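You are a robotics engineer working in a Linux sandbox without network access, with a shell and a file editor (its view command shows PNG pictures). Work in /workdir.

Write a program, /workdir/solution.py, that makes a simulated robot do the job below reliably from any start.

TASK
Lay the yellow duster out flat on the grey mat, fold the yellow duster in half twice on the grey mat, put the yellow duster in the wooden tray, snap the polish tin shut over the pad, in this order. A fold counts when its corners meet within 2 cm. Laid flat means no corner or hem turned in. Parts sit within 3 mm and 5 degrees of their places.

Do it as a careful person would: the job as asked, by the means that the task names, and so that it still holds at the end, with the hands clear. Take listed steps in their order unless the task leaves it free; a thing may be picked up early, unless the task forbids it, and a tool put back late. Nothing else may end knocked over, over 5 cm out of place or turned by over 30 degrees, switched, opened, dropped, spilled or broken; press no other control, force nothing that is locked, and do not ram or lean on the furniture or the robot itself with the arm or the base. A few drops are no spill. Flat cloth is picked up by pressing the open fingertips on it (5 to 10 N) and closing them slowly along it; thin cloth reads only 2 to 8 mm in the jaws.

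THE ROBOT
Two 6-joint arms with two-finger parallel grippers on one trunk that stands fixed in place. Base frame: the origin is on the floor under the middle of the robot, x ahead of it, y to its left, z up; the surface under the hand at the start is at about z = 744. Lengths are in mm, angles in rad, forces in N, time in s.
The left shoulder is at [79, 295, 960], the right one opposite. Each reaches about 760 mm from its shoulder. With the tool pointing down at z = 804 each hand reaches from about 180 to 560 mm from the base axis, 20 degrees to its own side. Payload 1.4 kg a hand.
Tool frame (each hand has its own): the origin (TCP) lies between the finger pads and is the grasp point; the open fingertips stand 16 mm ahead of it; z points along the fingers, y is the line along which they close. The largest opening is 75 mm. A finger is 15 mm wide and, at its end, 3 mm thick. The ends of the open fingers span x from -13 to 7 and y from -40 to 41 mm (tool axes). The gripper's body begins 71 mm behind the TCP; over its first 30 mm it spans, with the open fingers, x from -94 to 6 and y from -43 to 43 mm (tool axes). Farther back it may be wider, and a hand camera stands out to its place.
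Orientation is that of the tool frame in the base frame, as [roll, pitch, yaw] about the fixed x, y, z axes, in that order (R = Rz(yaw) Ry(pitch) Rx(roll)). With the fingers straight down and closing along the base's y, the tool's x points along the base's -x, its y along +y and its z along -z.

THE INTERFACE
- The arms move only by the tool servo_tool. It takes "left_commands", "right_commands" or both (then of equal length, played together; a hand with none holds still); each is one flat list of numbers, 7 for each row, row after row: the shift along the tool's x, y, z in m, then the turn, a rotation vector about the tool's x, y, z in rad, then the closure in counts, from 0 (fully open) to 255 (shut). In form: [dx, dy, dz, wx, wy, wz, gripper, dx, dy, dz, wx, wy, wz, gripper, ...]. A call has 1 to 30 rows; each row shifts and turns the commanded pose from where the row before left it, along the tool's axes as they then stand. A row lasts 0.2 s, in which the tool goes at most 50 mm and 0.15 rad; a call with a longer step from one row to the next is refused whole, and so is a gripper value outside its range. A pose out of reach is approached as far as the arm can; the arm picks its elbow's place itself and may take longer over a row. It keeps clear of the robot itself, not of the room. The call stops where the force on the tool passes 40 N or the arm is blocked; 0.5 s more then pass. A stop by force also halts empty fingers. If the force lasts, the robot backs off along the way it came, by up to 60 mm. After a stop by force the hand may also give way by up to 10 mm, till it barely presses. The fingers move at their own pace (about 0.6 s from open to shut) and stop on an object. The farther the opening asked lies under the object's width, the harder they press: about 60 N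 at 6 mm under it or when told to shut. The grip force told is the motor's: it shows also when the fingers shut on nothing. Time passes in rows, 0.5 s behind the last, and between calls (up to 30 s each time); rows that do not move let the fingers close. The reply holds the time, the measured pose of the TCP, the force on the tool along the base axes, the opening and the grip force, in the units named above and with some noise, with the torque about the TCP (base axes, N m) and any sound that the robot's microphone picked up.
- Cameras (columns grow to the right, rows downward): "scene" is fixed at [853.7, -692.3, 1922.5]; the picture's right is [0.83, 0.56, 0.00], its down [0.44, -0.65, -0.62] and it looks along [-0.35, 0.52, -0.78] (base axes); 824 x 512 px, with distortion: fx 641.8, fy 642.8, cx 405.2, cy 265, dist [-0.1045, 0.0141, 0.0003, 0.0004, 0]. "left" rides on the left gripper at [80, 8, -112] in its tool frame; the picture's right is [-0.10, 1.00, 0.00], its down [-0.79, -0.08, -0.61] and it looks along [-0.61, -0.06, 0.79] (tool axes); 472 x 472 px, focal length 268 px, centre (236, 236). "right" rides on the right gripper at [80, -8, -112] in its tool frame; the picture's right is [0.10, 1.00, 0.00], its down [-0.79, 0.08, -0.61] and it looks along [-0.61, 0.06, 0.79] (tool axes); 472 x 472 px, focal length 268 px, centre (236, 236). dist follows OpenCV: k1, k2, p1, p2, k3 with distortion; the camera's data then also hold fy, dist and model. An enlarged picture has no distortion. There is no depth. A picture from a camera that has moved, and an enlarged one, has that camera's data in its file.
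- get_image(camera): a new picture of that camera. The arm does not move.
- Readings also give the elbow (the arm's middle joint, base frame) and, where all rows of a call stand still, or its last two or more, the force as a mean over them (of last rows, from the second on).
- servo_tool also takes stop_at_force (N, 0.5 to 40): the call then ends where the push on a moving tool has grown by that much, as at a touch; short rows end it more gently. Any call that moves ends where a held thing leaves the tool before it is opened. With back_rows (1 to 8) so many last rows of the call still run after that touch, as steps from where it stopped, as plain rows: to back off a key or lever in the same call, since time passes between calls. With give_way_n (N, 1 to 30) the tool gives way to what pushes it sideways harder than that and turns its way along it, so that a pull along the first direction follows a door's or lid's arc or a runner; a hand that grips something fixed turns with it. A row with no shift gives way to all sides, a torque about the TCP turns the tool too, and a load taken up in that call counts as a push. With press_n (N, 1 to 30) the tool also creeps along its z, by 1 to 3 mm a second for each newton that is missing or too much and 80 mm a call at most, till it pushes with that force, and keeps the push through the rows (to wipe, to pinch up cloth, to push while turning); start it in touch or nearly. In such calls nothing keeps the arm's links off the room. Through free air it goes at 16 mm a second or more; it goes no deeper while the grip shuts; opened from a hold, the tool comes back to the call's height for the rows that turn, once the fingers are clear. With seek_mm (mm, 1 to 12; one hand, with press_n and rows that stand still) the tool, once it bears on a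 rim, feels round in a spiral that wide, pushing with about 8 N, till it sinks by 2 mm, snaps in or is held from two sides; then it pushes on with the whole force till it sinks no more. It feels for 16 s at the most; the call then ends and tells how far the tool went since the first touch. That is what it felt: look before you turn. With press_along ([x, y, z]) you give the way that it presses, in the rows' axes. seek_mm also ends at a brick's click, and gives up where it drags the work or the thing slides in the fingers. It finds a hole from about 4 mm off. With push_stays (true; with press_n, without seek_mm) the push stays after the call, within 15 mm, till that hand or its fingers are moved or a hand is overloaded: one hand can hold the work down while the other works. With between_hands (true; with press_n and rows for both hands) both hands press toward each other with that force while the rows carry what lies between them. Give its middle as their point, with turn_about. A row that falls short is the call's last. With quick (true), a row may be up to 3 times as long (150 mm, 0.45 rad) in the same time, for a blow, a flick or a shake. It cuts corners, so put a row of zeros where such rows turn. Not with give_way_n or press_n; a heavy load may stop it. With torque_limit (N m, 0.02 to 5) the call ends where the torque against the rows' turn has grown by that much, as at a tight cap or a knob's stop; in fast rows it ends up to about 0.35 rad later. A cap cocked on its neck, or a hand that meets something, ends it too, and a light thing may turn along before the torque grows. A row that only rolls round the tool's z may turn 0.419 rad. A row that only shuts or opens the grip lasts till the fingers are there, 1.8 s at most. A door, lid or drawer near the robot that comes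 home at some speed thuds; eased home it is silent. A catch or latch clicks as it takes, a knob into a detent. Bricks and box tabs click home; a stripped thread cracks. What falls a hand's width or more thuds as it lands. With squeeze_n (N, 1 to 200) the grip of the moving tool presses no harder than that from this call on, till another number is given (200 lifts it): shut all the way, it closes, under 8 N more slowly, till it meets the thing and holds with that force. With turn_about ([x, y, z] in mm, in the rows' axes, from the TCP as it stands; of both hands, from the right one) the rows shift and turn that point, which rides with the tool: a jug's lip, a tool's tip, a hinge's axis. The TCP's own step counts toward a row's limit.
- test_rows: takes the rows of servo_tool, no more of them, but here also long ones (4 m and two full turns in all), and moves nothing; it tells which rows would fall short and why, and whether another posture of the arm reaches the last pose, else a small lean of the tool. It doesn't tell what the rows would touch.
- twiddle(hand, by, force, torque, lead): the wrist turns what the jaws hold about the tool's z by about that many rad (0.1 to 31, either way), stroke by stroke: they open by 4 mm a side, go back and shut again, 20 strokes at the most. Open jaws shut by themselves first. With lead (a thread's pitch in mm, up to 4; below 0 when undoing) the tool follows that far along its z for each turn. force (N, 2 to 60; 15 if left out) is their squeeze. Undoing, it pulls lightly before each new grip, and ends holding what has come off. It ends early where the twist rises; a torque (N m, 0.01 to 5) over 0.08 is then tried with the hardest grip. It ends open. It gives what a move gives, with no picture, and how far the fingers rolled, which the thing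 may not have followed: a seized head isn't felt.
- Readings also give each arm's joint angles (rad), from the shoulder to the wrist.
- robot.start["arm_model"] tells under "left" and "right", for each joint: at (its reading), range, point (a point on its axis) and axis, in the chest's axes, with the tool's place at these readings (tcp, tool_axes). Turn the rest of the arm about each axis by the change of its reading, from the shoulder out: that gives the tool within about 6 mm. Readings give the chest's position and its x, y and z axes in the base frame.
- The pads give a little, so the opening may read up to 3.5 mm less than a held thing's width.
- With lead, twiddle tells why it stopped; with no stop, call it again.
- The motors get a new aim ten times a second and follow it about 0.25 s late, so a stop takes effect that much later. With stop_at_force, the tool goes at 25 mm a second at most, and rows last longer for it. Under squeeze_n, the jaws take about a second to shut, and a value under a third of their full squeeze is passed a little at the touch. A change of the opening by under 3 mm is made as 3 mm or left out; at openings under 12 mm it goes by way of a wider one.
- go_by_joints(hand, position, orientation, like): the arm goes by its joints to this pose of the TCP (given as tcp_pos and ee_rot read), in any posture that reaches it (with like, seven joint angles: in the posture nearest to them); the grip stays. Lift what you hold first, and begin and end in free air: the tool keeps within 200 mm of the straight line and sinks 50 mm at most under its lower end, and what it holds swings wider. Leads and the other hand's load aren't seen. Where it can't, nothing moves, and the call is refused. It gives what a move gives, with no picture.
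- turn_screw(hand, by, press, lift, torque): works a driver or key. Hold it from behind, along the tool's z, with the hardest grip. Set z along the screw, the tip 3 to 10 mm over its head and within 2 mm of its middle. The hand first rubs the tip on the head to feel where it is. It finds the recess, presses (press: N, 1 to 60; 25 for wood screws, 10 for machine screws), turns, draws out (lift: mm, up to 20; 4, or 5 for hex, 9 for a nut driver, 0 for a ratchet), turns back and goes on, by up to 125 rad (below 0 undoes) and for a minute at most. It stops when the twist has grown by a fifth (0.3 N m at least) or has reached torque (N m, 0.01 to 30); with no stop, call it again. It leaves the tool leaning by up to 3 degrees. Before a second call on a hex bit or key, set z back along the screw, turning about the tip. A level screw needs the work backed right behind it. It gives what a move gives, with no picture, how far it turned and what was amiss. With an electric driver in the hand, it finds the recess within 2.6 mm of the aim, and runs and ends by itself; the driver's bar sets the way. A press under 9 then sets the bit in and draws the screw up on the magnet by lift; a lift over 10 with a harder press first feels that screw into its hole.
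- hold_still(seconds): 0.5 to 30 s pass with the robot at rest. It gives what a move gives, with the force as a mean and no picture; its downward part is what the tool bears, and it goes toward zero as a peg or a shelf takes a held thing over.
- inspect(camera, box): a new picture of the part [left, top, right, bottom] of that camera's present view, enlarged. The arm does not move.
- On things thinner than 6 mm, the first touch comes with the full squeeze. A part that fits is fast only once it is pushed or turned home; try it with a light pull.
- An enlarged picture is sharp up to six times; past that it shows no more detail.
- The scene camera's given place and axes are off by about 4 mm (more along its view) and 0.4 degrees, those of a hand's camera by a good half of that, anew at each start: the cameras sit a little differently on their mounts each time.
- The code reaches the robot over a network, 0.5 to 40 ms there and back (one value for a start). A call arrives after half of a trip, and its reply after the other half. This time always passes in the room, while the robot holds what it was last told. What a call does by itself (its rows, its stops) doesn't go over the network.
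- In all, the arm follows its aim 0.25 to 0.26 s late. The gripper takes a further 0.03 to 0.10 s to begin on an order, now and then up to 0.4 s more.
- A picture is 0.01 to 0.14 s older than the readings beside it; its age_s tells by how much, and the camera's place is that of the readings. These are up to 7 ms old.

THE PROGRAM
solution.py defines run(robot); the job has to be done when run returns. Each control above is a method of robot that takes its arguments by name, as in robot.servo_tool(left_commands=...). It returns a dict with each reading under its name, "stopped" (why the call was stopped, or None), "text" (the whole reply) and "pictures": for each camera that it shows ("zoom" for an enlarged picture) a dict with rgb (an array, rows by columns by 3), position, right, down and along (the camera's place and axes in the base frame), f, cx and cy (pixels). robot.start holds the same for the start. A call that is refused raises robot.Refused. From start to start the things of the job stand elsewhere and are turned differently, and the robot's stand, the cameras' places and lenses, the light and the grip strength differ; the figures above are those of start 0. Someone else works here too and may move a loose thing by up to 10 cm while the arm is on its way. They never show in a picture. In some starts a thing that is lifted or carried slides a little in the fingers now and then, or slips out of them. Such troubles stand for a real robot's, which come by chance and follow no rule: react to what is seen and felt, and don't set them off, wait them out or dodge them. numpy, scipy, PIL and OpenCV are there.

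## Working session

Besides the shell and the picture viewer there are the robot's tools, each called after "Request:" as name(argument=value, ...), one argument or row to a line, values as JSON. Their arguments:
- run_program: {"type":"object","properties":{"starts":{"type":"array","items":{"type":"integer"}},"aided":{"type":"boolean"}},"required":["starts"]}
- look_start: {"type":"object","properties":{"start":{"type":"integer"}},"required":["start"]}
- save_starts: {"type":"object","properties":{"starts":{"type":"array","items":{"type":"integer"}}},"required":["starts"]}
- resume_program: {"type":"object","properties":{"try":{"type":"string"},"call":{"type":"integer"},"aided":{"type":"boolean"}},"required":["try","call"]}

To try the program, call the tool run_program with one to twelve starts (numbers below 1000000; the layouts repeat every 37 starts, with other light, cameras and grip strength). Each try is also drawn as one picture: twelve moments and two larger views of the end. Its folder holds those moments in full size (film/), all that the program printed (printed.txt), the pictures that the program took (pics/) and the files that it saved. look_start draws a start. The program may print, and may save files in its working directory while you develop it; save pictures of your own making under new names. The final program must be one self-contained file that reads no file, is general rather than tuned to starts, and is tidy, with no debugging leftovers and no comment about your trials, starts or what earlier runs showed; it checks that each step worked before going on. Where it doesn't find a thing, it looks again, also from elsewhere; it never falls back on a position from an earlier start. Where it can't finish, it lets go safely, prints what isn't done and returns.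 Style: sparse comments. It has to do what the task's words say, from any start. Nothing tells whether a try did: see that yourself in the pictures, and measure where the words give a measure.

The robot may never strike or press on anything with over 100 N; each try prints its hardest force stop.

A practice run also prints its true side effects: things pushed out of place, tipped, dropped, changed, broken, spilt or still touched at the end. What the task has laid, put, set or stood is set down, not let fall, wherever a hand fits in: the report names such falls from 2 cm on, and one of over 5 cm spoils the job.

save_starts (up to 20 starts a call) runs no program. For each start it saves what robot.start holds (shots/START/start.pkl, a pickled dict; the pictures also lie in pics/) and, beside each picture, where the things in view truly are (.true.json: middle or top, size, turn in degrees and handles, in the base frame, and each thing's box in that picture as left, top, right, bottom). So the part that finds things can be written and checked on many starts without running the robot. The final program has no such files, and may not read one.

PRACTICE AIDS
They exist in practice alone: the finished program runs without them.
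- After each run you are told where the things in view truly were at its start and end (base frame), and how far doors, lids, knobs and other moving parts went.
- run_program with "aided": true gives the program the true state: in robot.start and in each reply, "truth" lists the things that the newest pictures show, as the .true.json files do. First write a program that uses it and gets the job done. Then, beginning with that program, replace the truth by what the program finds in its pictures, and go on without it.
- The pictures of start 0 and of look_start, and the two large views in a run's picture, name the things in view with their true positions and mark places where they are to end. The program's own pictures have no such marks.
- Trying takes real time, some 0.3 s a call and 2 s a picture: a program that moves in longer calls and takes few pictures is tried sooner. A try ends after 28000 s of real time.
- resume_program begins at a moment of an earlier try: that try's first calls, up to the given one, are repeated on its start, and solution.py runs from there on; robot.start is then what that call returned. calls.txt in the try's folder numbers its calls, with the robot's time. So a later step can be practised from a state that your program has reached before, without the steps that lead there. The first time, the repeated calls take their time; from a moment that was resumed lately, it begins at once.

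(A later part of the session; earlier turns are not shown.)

View /workdir/view/a.jpg

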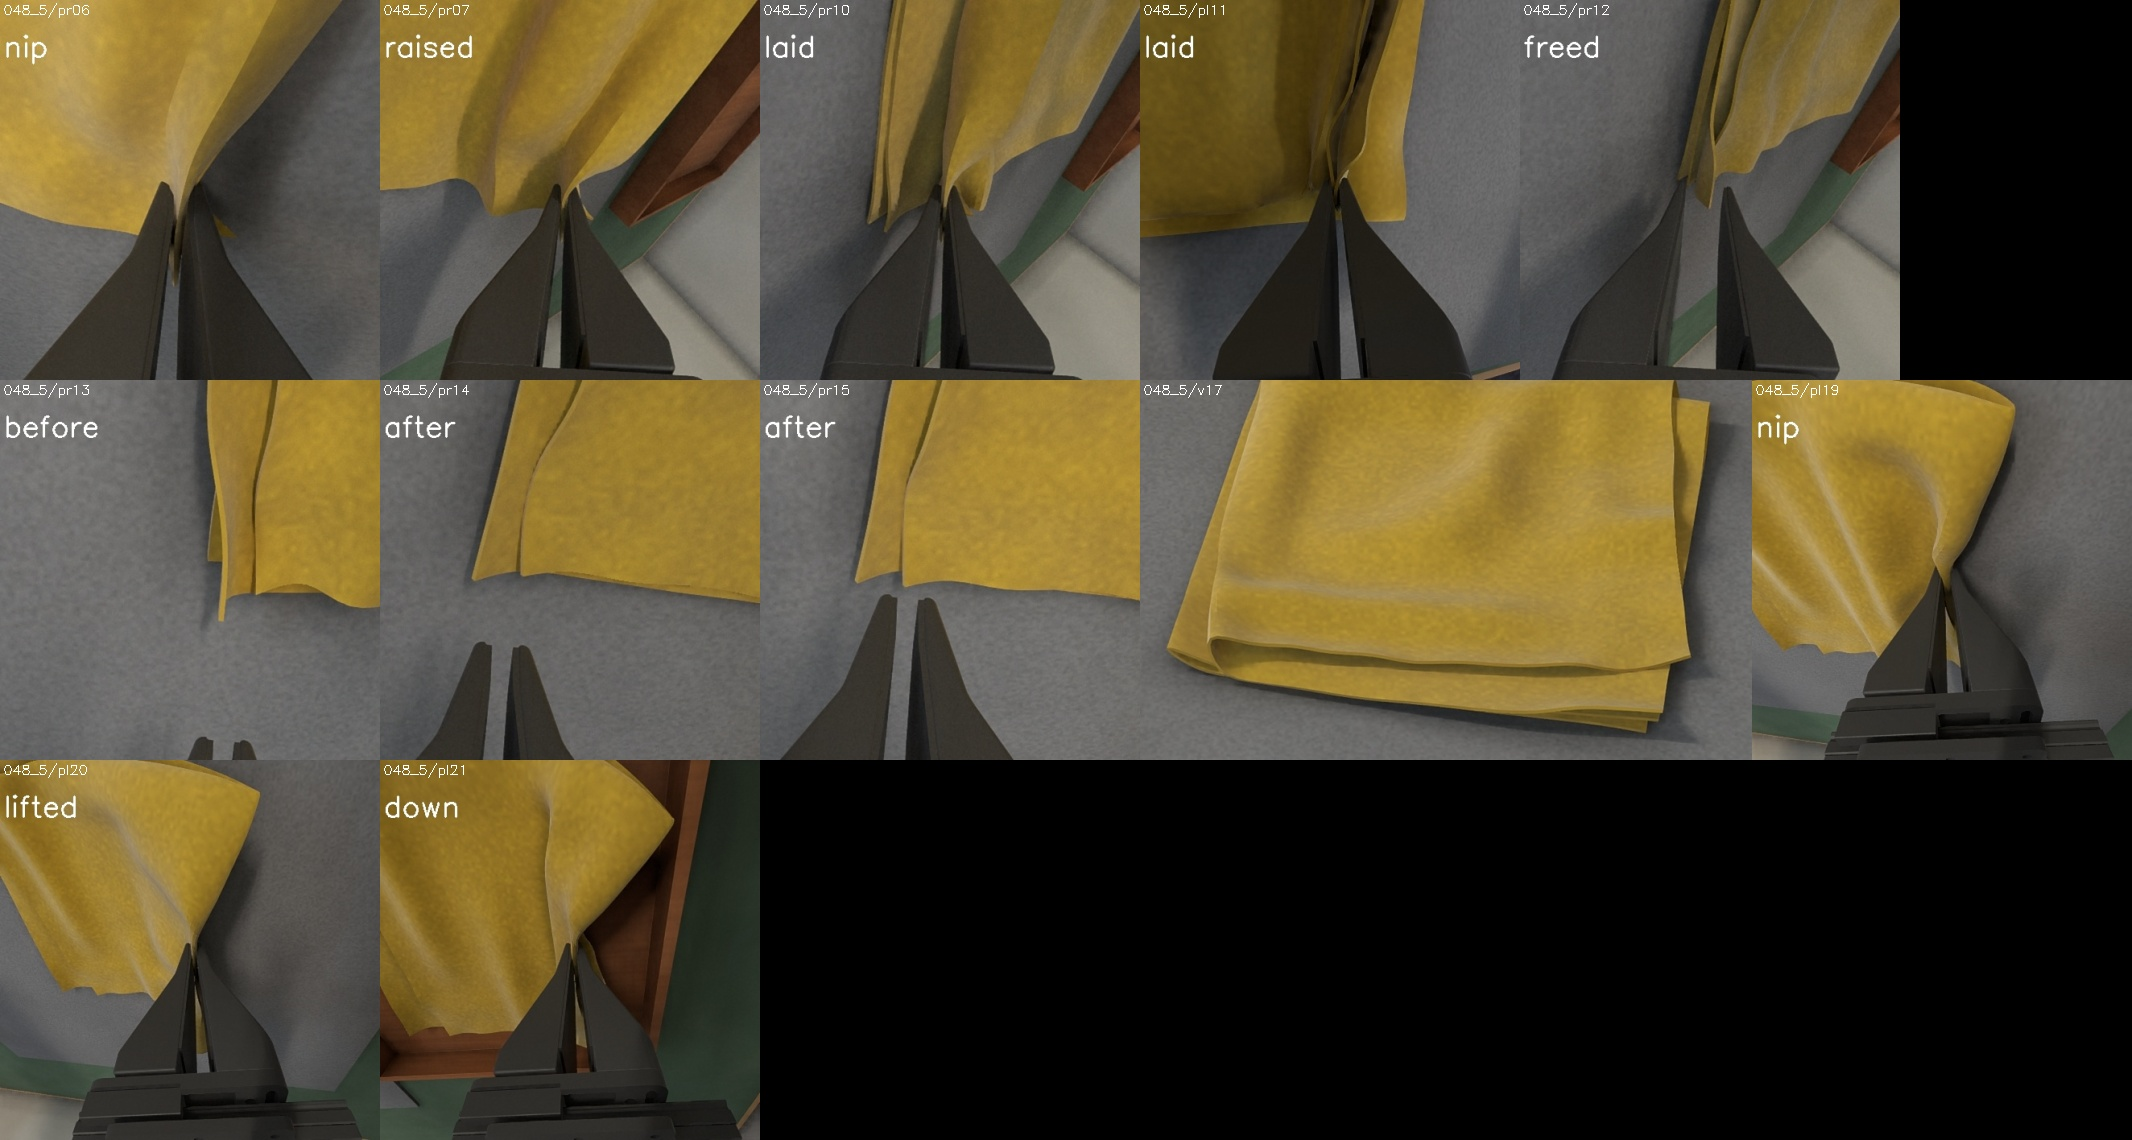

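```bash
cd /workdir; wc -l src/*.py dev/debug.py dev/x9.py dev/x10.py; cat dev/build.sh; cat dev/x9.py; cat src/00_geometry.py src/10_camera.py
```

```text
  152 src/00_geometry.py
  198 src/10_camera.py
  193 src/20_rig.py
  147 src/30_outline.py
  108 src/40_bench.py
  211 src/50_hands.py
  358 src/60_duster.py
  226 src/70_tin.py
   29 src/80_run.py
  110 dev/debug.py
    7 dev/x9.py
   28 dev/x10.py
 1767 total
#!/bin/sh
cd /workdir; cat src/*.py dev/debug.py $@ > solution.py
python3 - >> solution.py <<'E'
import glob
C={}
for f in sorted(glob.glob('/workdir/runs/*/calib.txt')): C.update(eval(open(f).read()))
print('CALIB='+repr(C))
E
python3 -m py_compile solution.py
ROUNDS,TIMES=10,1
def main(robot):
    LIMIT[:]=[1100,1900]
    b=ready(robot)
    try: do_duster(b)
    except Setback as e: note('GAVE UP',e); b.park()
    do_tin(b)
"""Lay out, fold and stow the duster, then snap the polish tin shut over its pad.

Lengths are in mm. A pose is (tip, R): the point between the fingertips and the tool's axes.
"""
import itertools

import cv2
import numpy as np
from scipy.ndimage import gaussian_filter1d, map_coordinates
from scipy.optimize import least_squares
from scipy.spatial.transform import Rotation

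LEFT, RIGHT = HANDS = ('left', 'right')
SCENE = 'scene'
TABLE_Z, MAT_Z = 740.0, 744.0
MAT_HALF = np.array([240.0, 250.0])
SIDE = 348.0
ARM_BASE = {LEFT: np.array([60.0, 300.0, 960.0]), RIGHT: np.array([60.0, -300.0, 960.0])}
TIP = np.array([0.0, 0.0, 16.0])
UP = np.array([0.0, 0.0, 1.0])
FULL_GAP = 75.0


class Setback(Exception):
    """A step did not work; it may be tried again."""


# ---------------------------------------------------------------- geometry

def vec(*values):
    return np.array(values, float)


def at(point, z):
    return vec(point[0], point[1], z)


def norm(v):
    return float(np.linalg.norm(v))


def unit(v):
    return v / (norm(v) + 1e-9)


def heading(v):
    return float(np.arctan2(v[1], v[0]))


def toward(angle):
    return vec(np.cos(angle), np.sin(angle))


def across(v):
    return vec(-v[1], v[0])


def wrap(angle, period=2 * np.pi):
    return (angle + period / 2) % period - period / 2


def turn(rotvec):
    return cv2.Rodrigues(np.asarray(rotvec, float))[0]


def turn_between(R0, R1):
    return Rotation.from_matrix(R0.T @ R1).as_rotvec()


def tool(azimuth, tilt=0.0):
    """Fingers down, leaning toward the azimuth and closing across it."""
    return turn([0, 0, azimuth]) @ turn([0, np.pi - tilt, 0])


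def bearing(hand, point):
    return heading(point[:2] - ARM_BASE[hand][:2])


def attitude(hand, tip, R):
    """R as a lean (a level rotation vector) and an azimuth within half a turn of the arm's bearing."""
    lean = unit(np.cross(-UP, R[:, 2])) * np.arccos(np.clip(-R[2, 2], -1, 1))
    ahead = bearing(hand, tip)
    return vec(lean[0], lean[1], ahead + wrap(heading(-turn(-lean) @ R[:, 0]) - ahead))


def from_attitude(angles):
    return turn(at(angles, 0)) @ tool(angles[2])


def posture(hand, tip, R):
    """A point on each joint's axis, the axes, and the margin to the arm's limits."""
    upper, fore, link = 264.0, 252.2, 74.0
    wrist = tip - R @ (TIP + [44, 0, 166.3])
    swing = bearing(hand, wrist)
    plane = turn([0, 0, swing])
    out, hinge = plane[:, 0], plane[:, 1]
    M = plane.T @ R
    pitch = np.arctan2(M[0, 2], M[2, 2]) % (2 * np.pi)
    yaw, roll = np.arcsin(np.clip(-M[1, 2], -1, 1)), np.arctan2(M[1, 0], M[1, 1])
    shoulder = ARM_BASE[hand] + 20 * out
    knuckle = wrist - link * (np.sin(pitch) * out + np.cos(pitch) * UP)
    span = knuckle - shoulder
    bend = np.arccos(np.clip((span @ span - upper ** 2 - fore ** 2) / (2 * upper * fore), -1, 1))
    lift = np.arctan2(span @ out, span[2]) - np.arctan2(fore * np.sin(bend), upper + fore * np.cos(bend))
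    elbow = shoulder + upper * (np.sin(lift) * out + np.cos(lift) * UP)
    bend += 0.2402
    margin = min((upper + fore - 4 - norm(span)) / 200, 2.06 - lift, lift + 1.536, 3.054 - bend,
                 1.536 - abs(pitch - lift - bend), 1.536 - abs(yaw), 2.06 - abs(roll), 1.45 - abs(swing),
                 (norm((wrist - shoulder)[:2]) - 70) / 100)
    points = [ARM_BASE[hand], shoulder, elbow, knuckle, wrist, wrist]
    axes = [UP, hinge, hinge, hinge, np.cos(pitch) * out - np.sin(pitch) * UP, R[:, 2]]
    return points, axes, margin


def balls(hand, tip, R):
    """Centres and radii of balls that hold the hand and the forearm."""
    _, _, elbow, knuckle, wrist, _ = posture(hand, tip, R)[0]
    parts = np.array([(-5, 0, -35, 32), (-44, 0, -120, 68), (65, 0, -130, 42), (-44, 0, -180, 52)], float)
    arm = [knuckle + share * (elbow - knuckle) for share in (0, 0.25, 0.5, 0.75, 1)]
    return np.vstack([tip + parts[:, :3] @ R.T, arm]), np.r_[parts[:, 3], [52] * len(arm)]


def clearance(poses):
    """The room between the two arms."""
    (left, left_radii), (right, right_radii) = (balls(hand, *poses[hand][:2]) for hand in HANDS)
    return (np.linalg.norm(left[:, None] - right, axis=2) - left_radii[:, None] - right_radii).min()


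def with_offsets(hand, tip, R, offsets):
    """The pose that results from turning each joint by its offset."""
    points, axes, _ = posture(hand, tip, R)
    for point, axis, offset in reversed(list(zip(points, axes, offsets))):
        step = turn(axis * offset)
        tip, R = point + step @ (tip - point), step @ R
    return tip, R


class Frame:
    """A place and a turn on the table."""

    def __init__(self, origin, yaw):
        self.origin, self.yaw = np.array(origin[:2], float), float(yaw)
        self.x = toward(yaw)
        self.y = across(self.x)

    def world(self, local):
        return self.origin + np.asarray(local, float) @ np.array([self.x, self.y])

    def local(self, world):
        return (np.asarray(world, float)[..., :2] - self.origin) @ np.array([self.x, self.y]).T


# ---------------------------------------------------------------- pictures

class View:
    """A picture with its camera."""

    def __init__(self, picture):
        self.rgb = picture['rgb']
        self.position = np.array(picture['position'], float)
        self.axes = np.array([picture['right'], picture['down'], picture['along']], float)
        self.focal = vec(picture['f'], picture.get('fy', picture['f']))
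        self.centre = vec(picture['cx'], picture['cy']) - 0.5
        self.dist = list(picture.get('dist', (0, 0)))[:2]
        self.hidden = np.zeros(self.rgb.shape[:2], bool)
        logs = np.log(cv2.GaussianBlur(self.rgb.astype(np.float32), (0, 0), 0.8) + 4)
        self.red, self.blue, self.light = logs[..., 0] - logs[..., 1], logs[..., 2] - logs[..., 1], logs[..., 1]

    def moved(self, rotation, pivot, shift):
        other = object.__new__(View)
        other.__dict__.update(self.__dict__)
        other.position = pivot + rotation @ (self.position - pivot) + shift
        other.axes = self.axes @ rotation.T
        return other

    def stretch(self, flat):
        r2 = np.minimum((flat ** 2).sum(-1, keepdims=True), 2)
        return 1 + self.dist[0] * r2 + self.dist[1] * r2 ** 2

    def project(self, points):
        local = (np.asarray(points, float) - self.position) @ self.axes.T
        flat = local[..., :2] / np.maximum(local[..., 2:], 1)
        return flat * self.stretch(flat) * self.focal + self.centre

    def rays(self, pixels):
        seen = flat = (np.asarray(pixels, float) - self.centre) / self.focal
        for _ in range(4):
            flat = seen / self.stretch(flat)
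        return flat @ self.axes[:2] + self.axes[2]

    def ground(self, pixels, z):
        rays = self.rays(pixels)
        return (self.position + rays * (z - self.position[2]) / rays[..., 2:])[..., :2]

    def sample(self, image, points):
        """The image's values where a grid of points appears; nan outside the picture."""
        pixels = np.clip(self.project(points), -9, 9999).astype(np.float32)
        return cv2.remap(image.astype(np.float32), pixels, None, cv2.INTER_LINEAR, borderValue=np.nan)

    def hide(self, points, margin):
        """Marks the convex body with these corners as standing in the way."""
        depth = (points - self.position) @ self.axes[2] - 10
        front, back = points[depth > 0], points[depth <= 0]
        if len(front):
            share = depth[depth > 0][:, None] / (depth[depth > 0][:, None] - depth[depth <= 0])
            cut = front[:, None] + share[..., None] * (back - front[:, None])
            hull = cv2.convexHull(np.round(self.project(np.vstack([front, *cut]))).astype(np.int32))
            body = np.zeros(self.hidden.shape, np.uint8)
            cv2.fillConvexPoly(body, hull, 1)
            self.hidden |= grown(body, margin)

    def yellow(self):
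        return (self.blue < -0.33) & (self.red < -0.55 * self.blue) & (self.red > -0.02)

    def green(self):
        return (self.red < -0.11) & (self.blue < -0.03)

    def grey(self):
        return (abs(self.red) < 0.13) & (self.blue > -0.06) & (self.blue < 0.25)

    def wooden(self):
        return (self.red > 0.22) & (self.red > -0.65 * self.blue) & (self.red < -2 * self.blue)

    def crimson(self):
        return (self.red > 0.3) & (self.red > -2 * self.blue)

    def shine(self):
        """How much lighter each place is than the table top."""
        green = self.green()
        return self.light - np.median(self.light[green] if green.any() else self.light)

    def cream(self, least=0.4):
        return (self.red > -0.08) & (self.red < 0.22) & (self.blue > -0.33) & (self.blue < -0.01) & (self.shine() > least)

    def inside_tin(self):
        return self.yellow() | self.cream() | (self.shine() < -0.8) & ~self.green() & ~self.crimson()


def disc(radius):
    return cv2.getStructuringElement(cv2.MORPH_ELLIPSE, (2 * int(radius) + 1,) * 2)


def grown(mask, radius):
    return cv2.dilate(mask.astype(np.uint8), disc(radius)) > 0


def shrunk(mask, radius):
    return cv2.erode(mask.astype(np.uint8), disc(radius)) > 0


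def largest(mask):
    count, labels, stats, _ = cv2.connectedComponentsWithStats(mask.astype(np.uint8))
    return labels == 1 + np.argmax(stats[1:, cv2.CC_STAT_AREA]) if count > 1 else mask


class Grid:
    """A square top view of the table; columns run along the frame's x, rows along its y."""

    def __init__(self, frame, half, cell):
        self.frame, self.cell = frame, cell
        self.ticks = np.arange(-half, half + cell / 2, cell)
        self.points = frame.world(np.dstack(np.meshgrid(self.ticks, self.ticks)))

    def level(self, z):
        return np.dstack([self.points, np.full(self.points.shape[:2], z)])

    def place(self, cells):
        return self.frame.world(self.ticks[0] + self.cell * np.asarray(cells, float))


def box_mean(image, half, cell):
    return cv2.blur(image, tuple(2 * int(round(h / cell)) + 1 for h in half), borderType=cv2.BORDER_CONSTANT)


def rough_mat(view):
    """The grey rectangle that the green table top surrounds."""
    cell, ring = 6, 36
    green = grown(shrunk(view.green(), 3), 3)
    table = np.zeros(green.shape, np.uint8)
    if green.any():
        cv2.fillConvexPoly(table, cv2.convexHull(cv2.findNonZero(green.astype(np.uint8))), 1)
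    grey = (view.grey() | view.yellow()) & (table > 0)
    share = np.prod(MAT_HALF) / np.prod(MAT_HALF + ring)
    best = (-np.inf, None)
    for yaw in np.radians(np.arange(-60, 31, 3)):
        grid = Grid(Frame((480, -100), yaw), 700, cell)
        is_green, is_grey = (np.nan_to_num(view.sample(m, grid.level(MAT_Z))) for m in (green, grey))
        inside = box_mean(is_green, MAT_HALF, cell)
        around = (box_mean(is_green, MAT_HALF + ring, cell) - share * inside) / (1 - share)
        score = around - 3 * inside + 2 * box_mean(is_grey, MAT_HALF, cell)
        row, column = np.unravel_index(np.argmax(score), score.shape)
        if score[row, column] > best[0]:
            best = (score[row, column], Frame(grid.place((column, row)), yaw))
    return best[1]


def mat_rim(mat, eye):
    """Points along the mat's outline as it appears from the eye, and their outward directions."""
    points, normals = [], []
    for axis, sign in itertools.product((0, 1), (-1, 1)):
        normal = sign * (mat.x, mat.y)[axis]
        middle = mat.origin + normal * MAT_HALF[axis]
        z = TABLE_Z if (eye[:2] - middle) @ normal > 0 else MAT_Z
        for step in np.linspace(-1, 1, 39) * (MAT_HALF[1 - axis] - 8):
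            points.append(at(middle + step * across(normal), z))
            normals.append(at(normal, 0))
    return np.array(points), np.array(normals)


def match_rim(view, mat, reach):
    """Seeks the step from grey to green within reach (px) of the mat's expected outline."""
    points, normals = mat_rim(mat, view.position)
    pixels = view.project(points)
    along = view.project(points + np.cross(UP, normals)) - pixels
    out = along[:, ::-1] * [1, -1] / (np.linalg.norm(along, axis=1, keepdims=True) + 1e-9)
    out *= np.sign(((view.project(points + normals) - pixels) * out).sum(1))[:, None]
    steps = np.arange(-reach - 3, reach + 3.1, 0.5)
    probes = pixels[:, None] + out[:, None] * steps[:, None]

    def read(image, outside=np.nan):
        return map_coordinates(image.astype(np.float32), [probes[..., 1], probes[..., 0]], order=1, cval=outside)

    tint, light = read(view.red + view.blue), read(view.light)
    fits = (read(view.grey() & ~view.hidden)[:, :-12] > 0.5) & (read(view.green())[:, 12:] > 0.5)
    fits &= light[:, :-12] > light[:, 12:] - 0.1
    drop = np.where(fits, (tint[:, :-4] - tint[:, 4:])[:, 4:-4], 0)
    peak = drop.max(1, keepdims=True)
    weight = np.clip(drop - 0.6 * peak, 0, None) * (abs(np.arange(drop.shape[1]) - drop.argmax(1)[:, None]) < 5)
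    shift = (weight * steps[6:-6]).sum(1) / (weight.sum(1) + 1e-9)
    good = (peak[:, 0] > 0.1) & ((points - view.position) @ view.axes[2] > 30)
    return good, (pixels + out * shift[:, None])[good], out[good]


def fit_to_rim(model, spread, reaches, noise):
    """Finds the parameters at which each (view, mat) of model(parameters) shows the rim where it is expected."""
    guess = np.zeros(len(spread))
    for reach in reaches:
        matches = [match_rim(view, mat, reach) for view, mat in model(guess * spread)]
        scale = max(reach / 6, noise)

        def misfit(x):
            errors = np.concatenate([((view.project(mat_rim(mat, view.position)[0][good]) - pixels) * out).sum(1)
                                     for (view, mat), (good, pixels, out) in zip(model(x * spread), matches)])
            return np.r_[np.sign(errors) * np.sqrt(np.log1p((errors / scale) ** 2)) / 2, x]

        result = least_squares(misfit, guess, max_nfev=15)
        guess = result.x
    return guess * spread, int((abs(result.fun[:-len(spread)]) < 0.5).sum())
```

```bash
cd /workdir; cat src/20_rig.py src/30_outline.py
```

```text
# ---------------------------------------------------------------- the robot

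def box(xs, ys, zs):
    return np.array(list(itertools.product(xs, ys, zs)), float)


def closure(gap):
    return 255 * (1 - gap / FULL_GAP)


SHUT, OPEN = 255.0, 0.0
TRUNK_PLATE = box((-30, 175), (-410, 410), (805, 860))
HAND_BODY = box((-100, 10), (-66, 66), (-62, -200))
HAND_CAMERA = box((0, 105), (-32, 32), (-92, -150))
FINGER = np.vstack([box((-14, 8), (-1, 5), (18,)), box((-50, 8), (-1, 28), (-62,))])
EYE = vec(80, 0, -112)
WALLS = vec(450, 664)


class Rig:
    """The robot, with its readings corrected by what the cameras showed."""

    def __init__(self, robot):
        self.robot, self.state = robot, robot.start
        self.errors = {hand: np.zeros(15) for hand in HANDS}
        self.scene_error, self.mat = np.zeros(6), None
        self.scene = View(robot.start['pictures'].get(SCENE) or self.picture(SCENE))
        self.grip = {hand: SHUT if self.state[hand + '_grasp_force'] > 5 else closure(self.gap(hand))
                     for hand in HANDS}

    def gap(self, hand):
        return float(np.clip(self.state[hand + '_finger_gap'], 0, FULL_GAP))

    def force(self, hand):
        return np.array(self.state[hand + '_contact_force'], float)

    def torque(self, hand):
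        return np.array(self.state[hand + '_torque'], float)

    def reading(self, hand):
        R = Rotation.from_euler('xyz', self.state[hand + '_ee_rot']).as_matrix()
        return self.state[hand + '_tcp_pos'] + R @ TIP, R

    def pose(self, hand):
        tip, R = with_offsets(hand, *self.reading(hand), self.errors[hand][:6])
        return tip + self.errors[hand][6:9], R

    def tip(self, hand):
        return self.pose(hand)[0]

    def as_read(self, hand, tip, R):
        return with_offsets(hand, tip - self.errors[hand][6:9], R, -self.errors[hand][:6])

    def reaches(self, hand, tip, R, margin=0.05):
        eye = tip + R @ (EYE - TIP)
        if eye[0] < 208 and eye[2] < 895 or posture(hand, tip, R)[2] < 0:
            return False
        return posture(hand, *self.as_read(hand, tip, R))[2] > margin

    def fits(self, hand, tip, R, margin=0.05, leeway=0):
        """Whether the arm reaches the pose and keeps off the walls behind the table and at its left."""
        parts = tip + (np.vstack([HAND_BODY, HAND_CAMERA]) - TIP) @ R.T
        farthest = np.vstack([self.mat.local(parts), self.mat.local(posture(hand, tip, R)[0][3]) + 62])
        return (farthest < WALLS + leeway).all() and self.reaches(hand, tip, R, margin)

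    def leaned(self, hand, tip, R, margin=0.05):
        """R, leaned away from the shoulder as far as it takes to reach the tip."""
        axis = at(-across(toward(bearing(hand, tip))), 0)
        for angle in np.arange(0, 1.7, 0.025):
            if self.reaches(hand, tip, turn(axis * angle) @ R, margin):
                return turn(axis * angle) @ R
        return R

    def course(self, goals, step, rows, pace):
        """For each hand the (tip, R, grip) that lead through its goals in short steps."""
        paths = {hand: [(*self.pose(hand), self.grip[hand])] for hand in goals}
        for stage in range(max(map(len, goals.values()))):
            legs, count = {}, rows
            for hand, path in paths.items():
                goal = goals[hand][stage] if stage < len(goals[hand]) else (None, None, None)
                tip, R, grip = (old if new is None else new for old, new in zip(path[-1], goal))
                moves = goal[0] is not None or goal[1] is not None
                start = attitude(hand, *path[-1][:2])
                spin = attitude(hand, tip, self.leaned(hand, tip, R) if moves else R) - start
                legs[hand] = (path[-1][0], start, path[-1][2], tip - path[-1][0], spin, grip - path[-1][2], moves)
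                count = max(count, int(np.ceil(max(norm(tip - path[-1][0]) / step, norm(spin) / 0.13) / pace)))
            for hand, (tip, start, grip, shift, spin, squeeze, moves) in legs.items():
                for share in np.arange(1, count + 1) / count:
                    there, turned = tip + shift * share, from_attitude(start + spin * share)
                    paths[hand].append((there, self.leaned(hand, there, turned, 0.02) if moves else turned,
                                        grip + squeeze * share))
        return paths

    def move(self, goals, step=42, rows=1, rest=0, **options):
        """Takes each hand through its (tip, R, grip) goals; None keeps a part as it is."""
        goals = {hand: goal if isinstance(goal, list) else [goal] for hand, goal in goals.items()}
        pace = 3 if options.get('quick') else 1
        paths = self.course(goals, step, rows, pace)
        for hand, path in paths.items():
            if min(posture(hand, tip, R)[2] for tip, R, _ in path) < -0.2:
                raise Setback(f'the way is out of the {hand} arm\'s reach')
        read = [[(*self.as_read(hand, tip, R), grip) for tip, R, grip in path] for hand, path in paths.items()]
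        commands = []
        for before, after in itertools.pairwise(zip(*read)):
            legs = [(R0, tip1 - R1 @ TIP - tip0 + R0 @ TIP, turn_between(R0, R1), np.clip(grip, 0, 255))
                    for (tip0, R0, _), (tip1, R1, grip) in zip(before, after)]
            size = max(max(norm(shift) / 49, norm(spin) / 0.148) for _, shift, spin, _ in legs)
            parts = max(1, int(np.ceil(size / pace)))
            for part in range(parts):
                commands.append([[*(shift @ R @ turn(spin * part / parts) / parts / 1000), *(spin / parts), grip]
                                 for R, shift, spin, grip in legs])
        commands += [[[0] * 6 + row[6:] for row in commands[-1]]] * rest
        for first in range(0, len(commands), 30):
            batch = np.round(commands[first:first + 30], 6)
            self.state = self.robot.servo_tool(
                **{hand + '_commands': batch[:, i].ravel().tolist() for i, hand in enumerate(goals)}, **options)
            self.grip.update(zip(goals, batch[-1, :, 6]))
            if self.state['stopped']:
                break
        return self.state['stopped']

    def go(self, goals, **options):
        """A move through free air; it has to arrive."""
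        goals = {hand: goal if isinstance(goal, list) else [goal] for hand, goal in goals.items()}
        ends = {hand: goal[-1][0] for hand, goal in goals.items() if goal[-1][0] is not None}
        for _ in range(3):
            stopped = self.move(goals, **options)
            if not stopped and all(norm(self.tip(hand) - end) < 30 for hand, end in ends.items()):
                return
            goals = {hand: self.remaining(hand, goal) for hand, goal in goals.items()}
        raise Setback('the arm was stopped on its way')

    def remaining(self, hand, goal):
        placed = [i for i, (tip, _, _) in enumerate(goal) if tip is not None]
        return goal[min(placed, key=lambda i: norm(goal[i][0] - self.tip(hand)), default=0):]

    def settle(self, goals, within=1.5):
        for _ in range(3):
            if all(norm(self.tip(hand) - goal[0]) < within for hand, goal in goals.items()):
                break
            self.move(goals)

    def picture(self, camera, window=None):
        if window is None:
            return self.robot.get_image(camera=camera)['pictures'][camera]
        return self.robot.inspect(camera=camera, box=[int(v) for v in window])['pictures']['zoom']

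    def corrected(self, view, hand, reading, errors):
        tip, R = with_offsets(hand, *reading, errors[:6])
        view = view.moved(turn(reading[1] @ errors[9:12]), view.position, reading[1] @ errors[12:])
        return view.moved(R @ reading[1].T, reading[0], tip + errors[6:9] - reading[0])

    def look(self, camera, window=None):
        view = View(self.picture(camera, window))
        if camera == SCENE:
            view = view.moved(turn(self.scene_error[:3]), view.position, self.scene_error[3:])
        else:
            view = self.corrected(view, camera, self.reading(camera), self.errors[camera])
        return self.masked(view, camera)

    def masked(self, view, camera):
        """Marks where the robot itself stands in the picture."""
        scale = view.focal[0] / 268
        view.hide(TRUNK_PLATE, 4 * scale)
        for hand in HANDS:
            tip, R = self.pose(hand)
            parts = [(FINGER + [0, self.gap(hand) / 2, 0]) * [1, side, 1] for side in (-1, 1)] + [HAND_BODY]
            for part in parts + [HAND_CAMERA] * (hand != camera):
                view.hide(tip + (part - TIP) @ R.T, scale * (7 if hand == camera else 2))
            if hand != camera:
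                cube = box(*[(-50, 50)] * 3)
                for ends in itertools.pairwise(posture(hand, tip, R)[0][:5]):
                    view.hide(np.vstack([end + cube for end in ends]), 1)
        return view

    def zoom_on(self, points):
        """The scene camera's picture of these points."""
        pixels = self.scene.project(points)
        size = self.scene.rgb.shape[1::-1]
        low, high = np.clip(pixels.min(0), 0, np.subtract(size, 60)), np.clip(pixels.max(0), 60, size)
        return self.look(SCENE, [*low, *np.maximum(high, low + 60)])

    def viewpoint(self, hand, target, height, azimuth):
        """A pose from which the hand's camera, about this high above the target, sees it clear of the fingers."""
        options = itertools.product(np.arange(-0.2, 0.9, 0.05), (0.25, 0.15, 0.05), (1, 0.9, 0.8, 0.7))
        for tilt, ahead, scale in sorted(options, key=lambda o: abs(o[0] + 0.1) - 2 * o[1] - 2 * o[2]):
            R, sight = tool(azimuth, tilt), tool(azimuth, tilt + ahead)[:, 2]
            tip = target + sight * scale * height / sight[2] - R @ (EYE - TIP)
            if self.fits(hand, tip, R, 0.08):
                return tip, R
        raise Setback('the arm cannot look there')


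# ---------------------------------------------------------------- outlines

def filled(mask):
    contours, _ = cv2.findContours(mask.astype(np.uint8), cv2.RETR_EXTERNAL, cv2.CHAIN_APPROX_NONE)
    return cv2.drawContours(np.zeros(mask.shape, np.uint8), contours, -1, 1, cv2.FILLED) > 0


def fit_line(points):
    middle = points.mean(0)
    direction = np.linalg.svd(points - middle, full_matrices=False)[2][0]
    return middle, direction * np.sign(direction @ (points[-1] - points[0]))


def crossing(first, second):
    return first[0] + first[1] * ((second[0] - first[0]) @ across(second[1])) / (first[1] @ across(second[1]) + 1e-9)


def straight_run(points, slack=6):
    """The chord from the first point as far as the points keep to a straight line."""
    for end in range(10, len(points), 3):
        if abs((points[:end] - points[0]) @ across(unit(points[end] - points[0]))).max() > slack:
            return points[end - 3] - points[0]
    return points[-1] - points[0]


class Tip:
    """A place on the rim; its quality tells how much it looks like one of the duster's corners."""

    def __init__(self, outline, index):
        sides = [outline.rim[(index + way * np.arange(200)) % len(outline.rim)] for way in (1, -1)]
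        lines = [fit_line(side[5:26]) for side in sides]
        self.point = outline.rim[index]
        self.angle = (heading(lines[1][1]) - heading(lines[0][1])) % (2 * np.pi)
        self.inward = toward(heading(lines[0][1]) + self.angle / 2)
        self.hems = [straight_run(side) for side in sides]
        self.blunt = norm(crossing(*lines) - self.point)
        if self.blunt < 9 and abs(self.angle - np.pi / 2) < 0.45:
            self.point = crossing(*lines)
        square = np.exp(-((self.angle - np.pi / 2) / 0.35) ** 2 - (max(self.blunt - 4, 0) / 7) ** 2)
        straight = np.mean([min(norm(hem) / 120, 1) for hem in self.hems])
        self.quality = max(square * (0.4 + 0.6 * straight), float(np.interp(self.angle, (1.1, 2.6), (0.45, 0))))

    def link(self, other):
        """How likely the other tip is the next corner along one of this one's hems."""
        chord = other.point - self.point
        fits = max(np.exp(-(wrap(heading(hem) - heading(chord)) / 0.22) ** 2) * min(norm(hem) / norm(chord), 1) ** 0.5
                   for hem in self.hems)
        return self.quality * fits * np.interp(norm(chord), (120, 320, 375, 410), (0, 1, 1, 0))


class Outline:
    """Where a thing lies: of its colour in some view and of another in none."""

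    CELL = 2

    def __init__(self, frame, views, colour=View.yellow, z=MAT_Z + 2, thinnest=1):
        self.grid, self.views = Grid(frame, 560, self.CELL), views
        level = self.grid.level(z)
        seen, bare = np.zeros((2, *level.shape[:2]), bool)
        for view in views:
            thing = filled(colour(view))
            seen |= view.sample(thing, level) > 0.5
            bare |= view.sample(~thing & ~view.hidden, level) > 0.5
        self.mask = filled(largest(grown(shrunk(seen & ~bare, thinnest), thinnest)))
        self.area = self.mask.sum() * self.CELL ** 2
        if self.area < 2500:
            raise Setback('it is not in sight')
        contour = max(cv2.findContours(self.mask.astype(np.uint8), cv2.RETR_EXTERNAL, cv2.CHAIN_APPROX_NONE)[0],
                      key=len)[:, 0]
        self.rim, self.sure = self.traced(contour, grown(bare, 3)[contour[:, 1], contour[:, 0]])
        self.points = self.grid.points[self.mask]
        self.centre = self.points.mean(0)

    def traced(self, contour, sure):
        """The rim anticlockwise in steps of one cell, and where it borders on bare table."""
        rim = gaussian_filter1d(self.grid.place(contour), 1.2, axis=0, mode='wrap')
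        if cv2.contourArea(rim.astype(np.float32), True) < 0:
            rim, sure = rim[::-1], sure[::-1]
        way = np.r_[0, np.cumsum(np.linalg.norm(np.diff(rim, axis=0), axis=1))]
        steps = np.arange(0, way[-1], self.CELL)
        return np.c_[np.interp(steps, way, rim[:, 0]), np.interp(steps, way, rim[:, 1])], np.interp(steps, way, sure) > 0.5

    def strayed(self, other):
        """How far most of the rim lies from the other outline's."""
        rim = self.rim[self.sure] if self.sure.any() else self.rim
        return np.median(np.linalg.norm(rim[::4, None] - other.rim, axis=2).min(1))

    def corner(self, guess, inward, reach=20):
        """The corner near the guess whose edges face against these two directions."""
        along = np.roll(self.rim, -3, 0) - np.roll(self.rim, 3, 0)
        facing = np.c_[-along[:, 1], along[:, 0]] @ inward.T / (np.linalg.norm(along, axis=1, keepdims=True) + 1e-9)
        for _ in range(2):
            local = (self.rim - guess) @ inward.T
            on_edge = self.sure[:, None] & (facing > 0.85) & (abs(local) < reach) & (abs(local[:, ::-1] - 28) < 24)
            guess = guess + [np.median(local[on, k]) if on.sum() > 4 else 0 for k, on in enumerate(on_edge.T)] @ inward
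            reach = 12
        return guess

    def tips(self):
        """The places where the rim sticks out, and plain places between them."""
        ahead, behind = (np.roll(self.rim, shift, 0) - self.rim for shift in (-18, 18))
        angles = (np.arctan2(behind[:, 1], behind[:, 0]) - np.arctan2(ahead[:, 1], ahead[:, 0])) % (2 * np.pi)
        free, found = self.sure & (angles < 3.4), []
        for index in np.argsort(angles):
            if free[index]:
                found.append(Tip(self, index))
                free[np.arange(index - 20, index + 21) % len(free)] = False
        return found


class Rectangle:
    """The four straight edges that fit an outline; the corners run anticlockwise from the near left one."""

    def __init__(self, outline, frame):
        rim = outline.rim
        corners = cv2.boxPoints(cv2.minAreaRect(rim.astype(np.float32))).astype(float)
        angles = [(heading(corner - corners.mean(0)) - frame.yaw - np.pi / 2) % (2 * np.pi) for corner in corners]
        corners = corners[np.argsort(angles)]
        for slack in (30, 12, 6):
            lines = []
            for start, end in zip(corners, np.roll(corners, -1, 0)):
                along, off = ((rim - start) @ np.c_[unit(end - start), across(unit(end - start))]).T
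                near = (abs(along / norm(end - start) - 0.5) < 0.42) & (abs(off) < slack)
                lines.append(fit_line(rim[near]) if near.sum() > 10 else (start, unit(end - start)))
            corners = np.array([crossing(lines[i - 1], lines[i]) for i in range(4)])
        self.corners, self.centre = corners, corners.mean(0)
        self.edges = np.roll(corners, -1, 0) - corners
        self.lengths = np.linalg.norm(self.edges, axis=1)
        self.width, self.depth = self.lengths[0::2].mean(), self.lengths[1::2].mean()
        self.yaw = heading(self.edges[1] - self.edges[3])
        border = np.vstack([corner + np.outer(np.linspace(0, 1, 60), edge) for corner, edge in zip(corners, self.edges)])
        apart = np.linalg.norm(border[:, None] - rim, axis=2)
        self.dent = max(apart.min(0).max(), apart.min(1).max())

    def misfit(self, first, second):
        """How far the edges are from having these two lengths in turn."""
        return min(abs(self.lengths - sides).max() for sides in ([first, second] * 2, [second, first] * 2))

    def inward(self, corner):
        """The directions of the two edges that leave a corner."""
        return np.array([unit(self.edges[corner]), across(unit(self.edges[corner]))])

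    def middle(self, edge):
        """An edge's middle and the direction along it."""
        return self.corners[edge] + self.edges[edge] / 2, unit(self.edges[edge])
```

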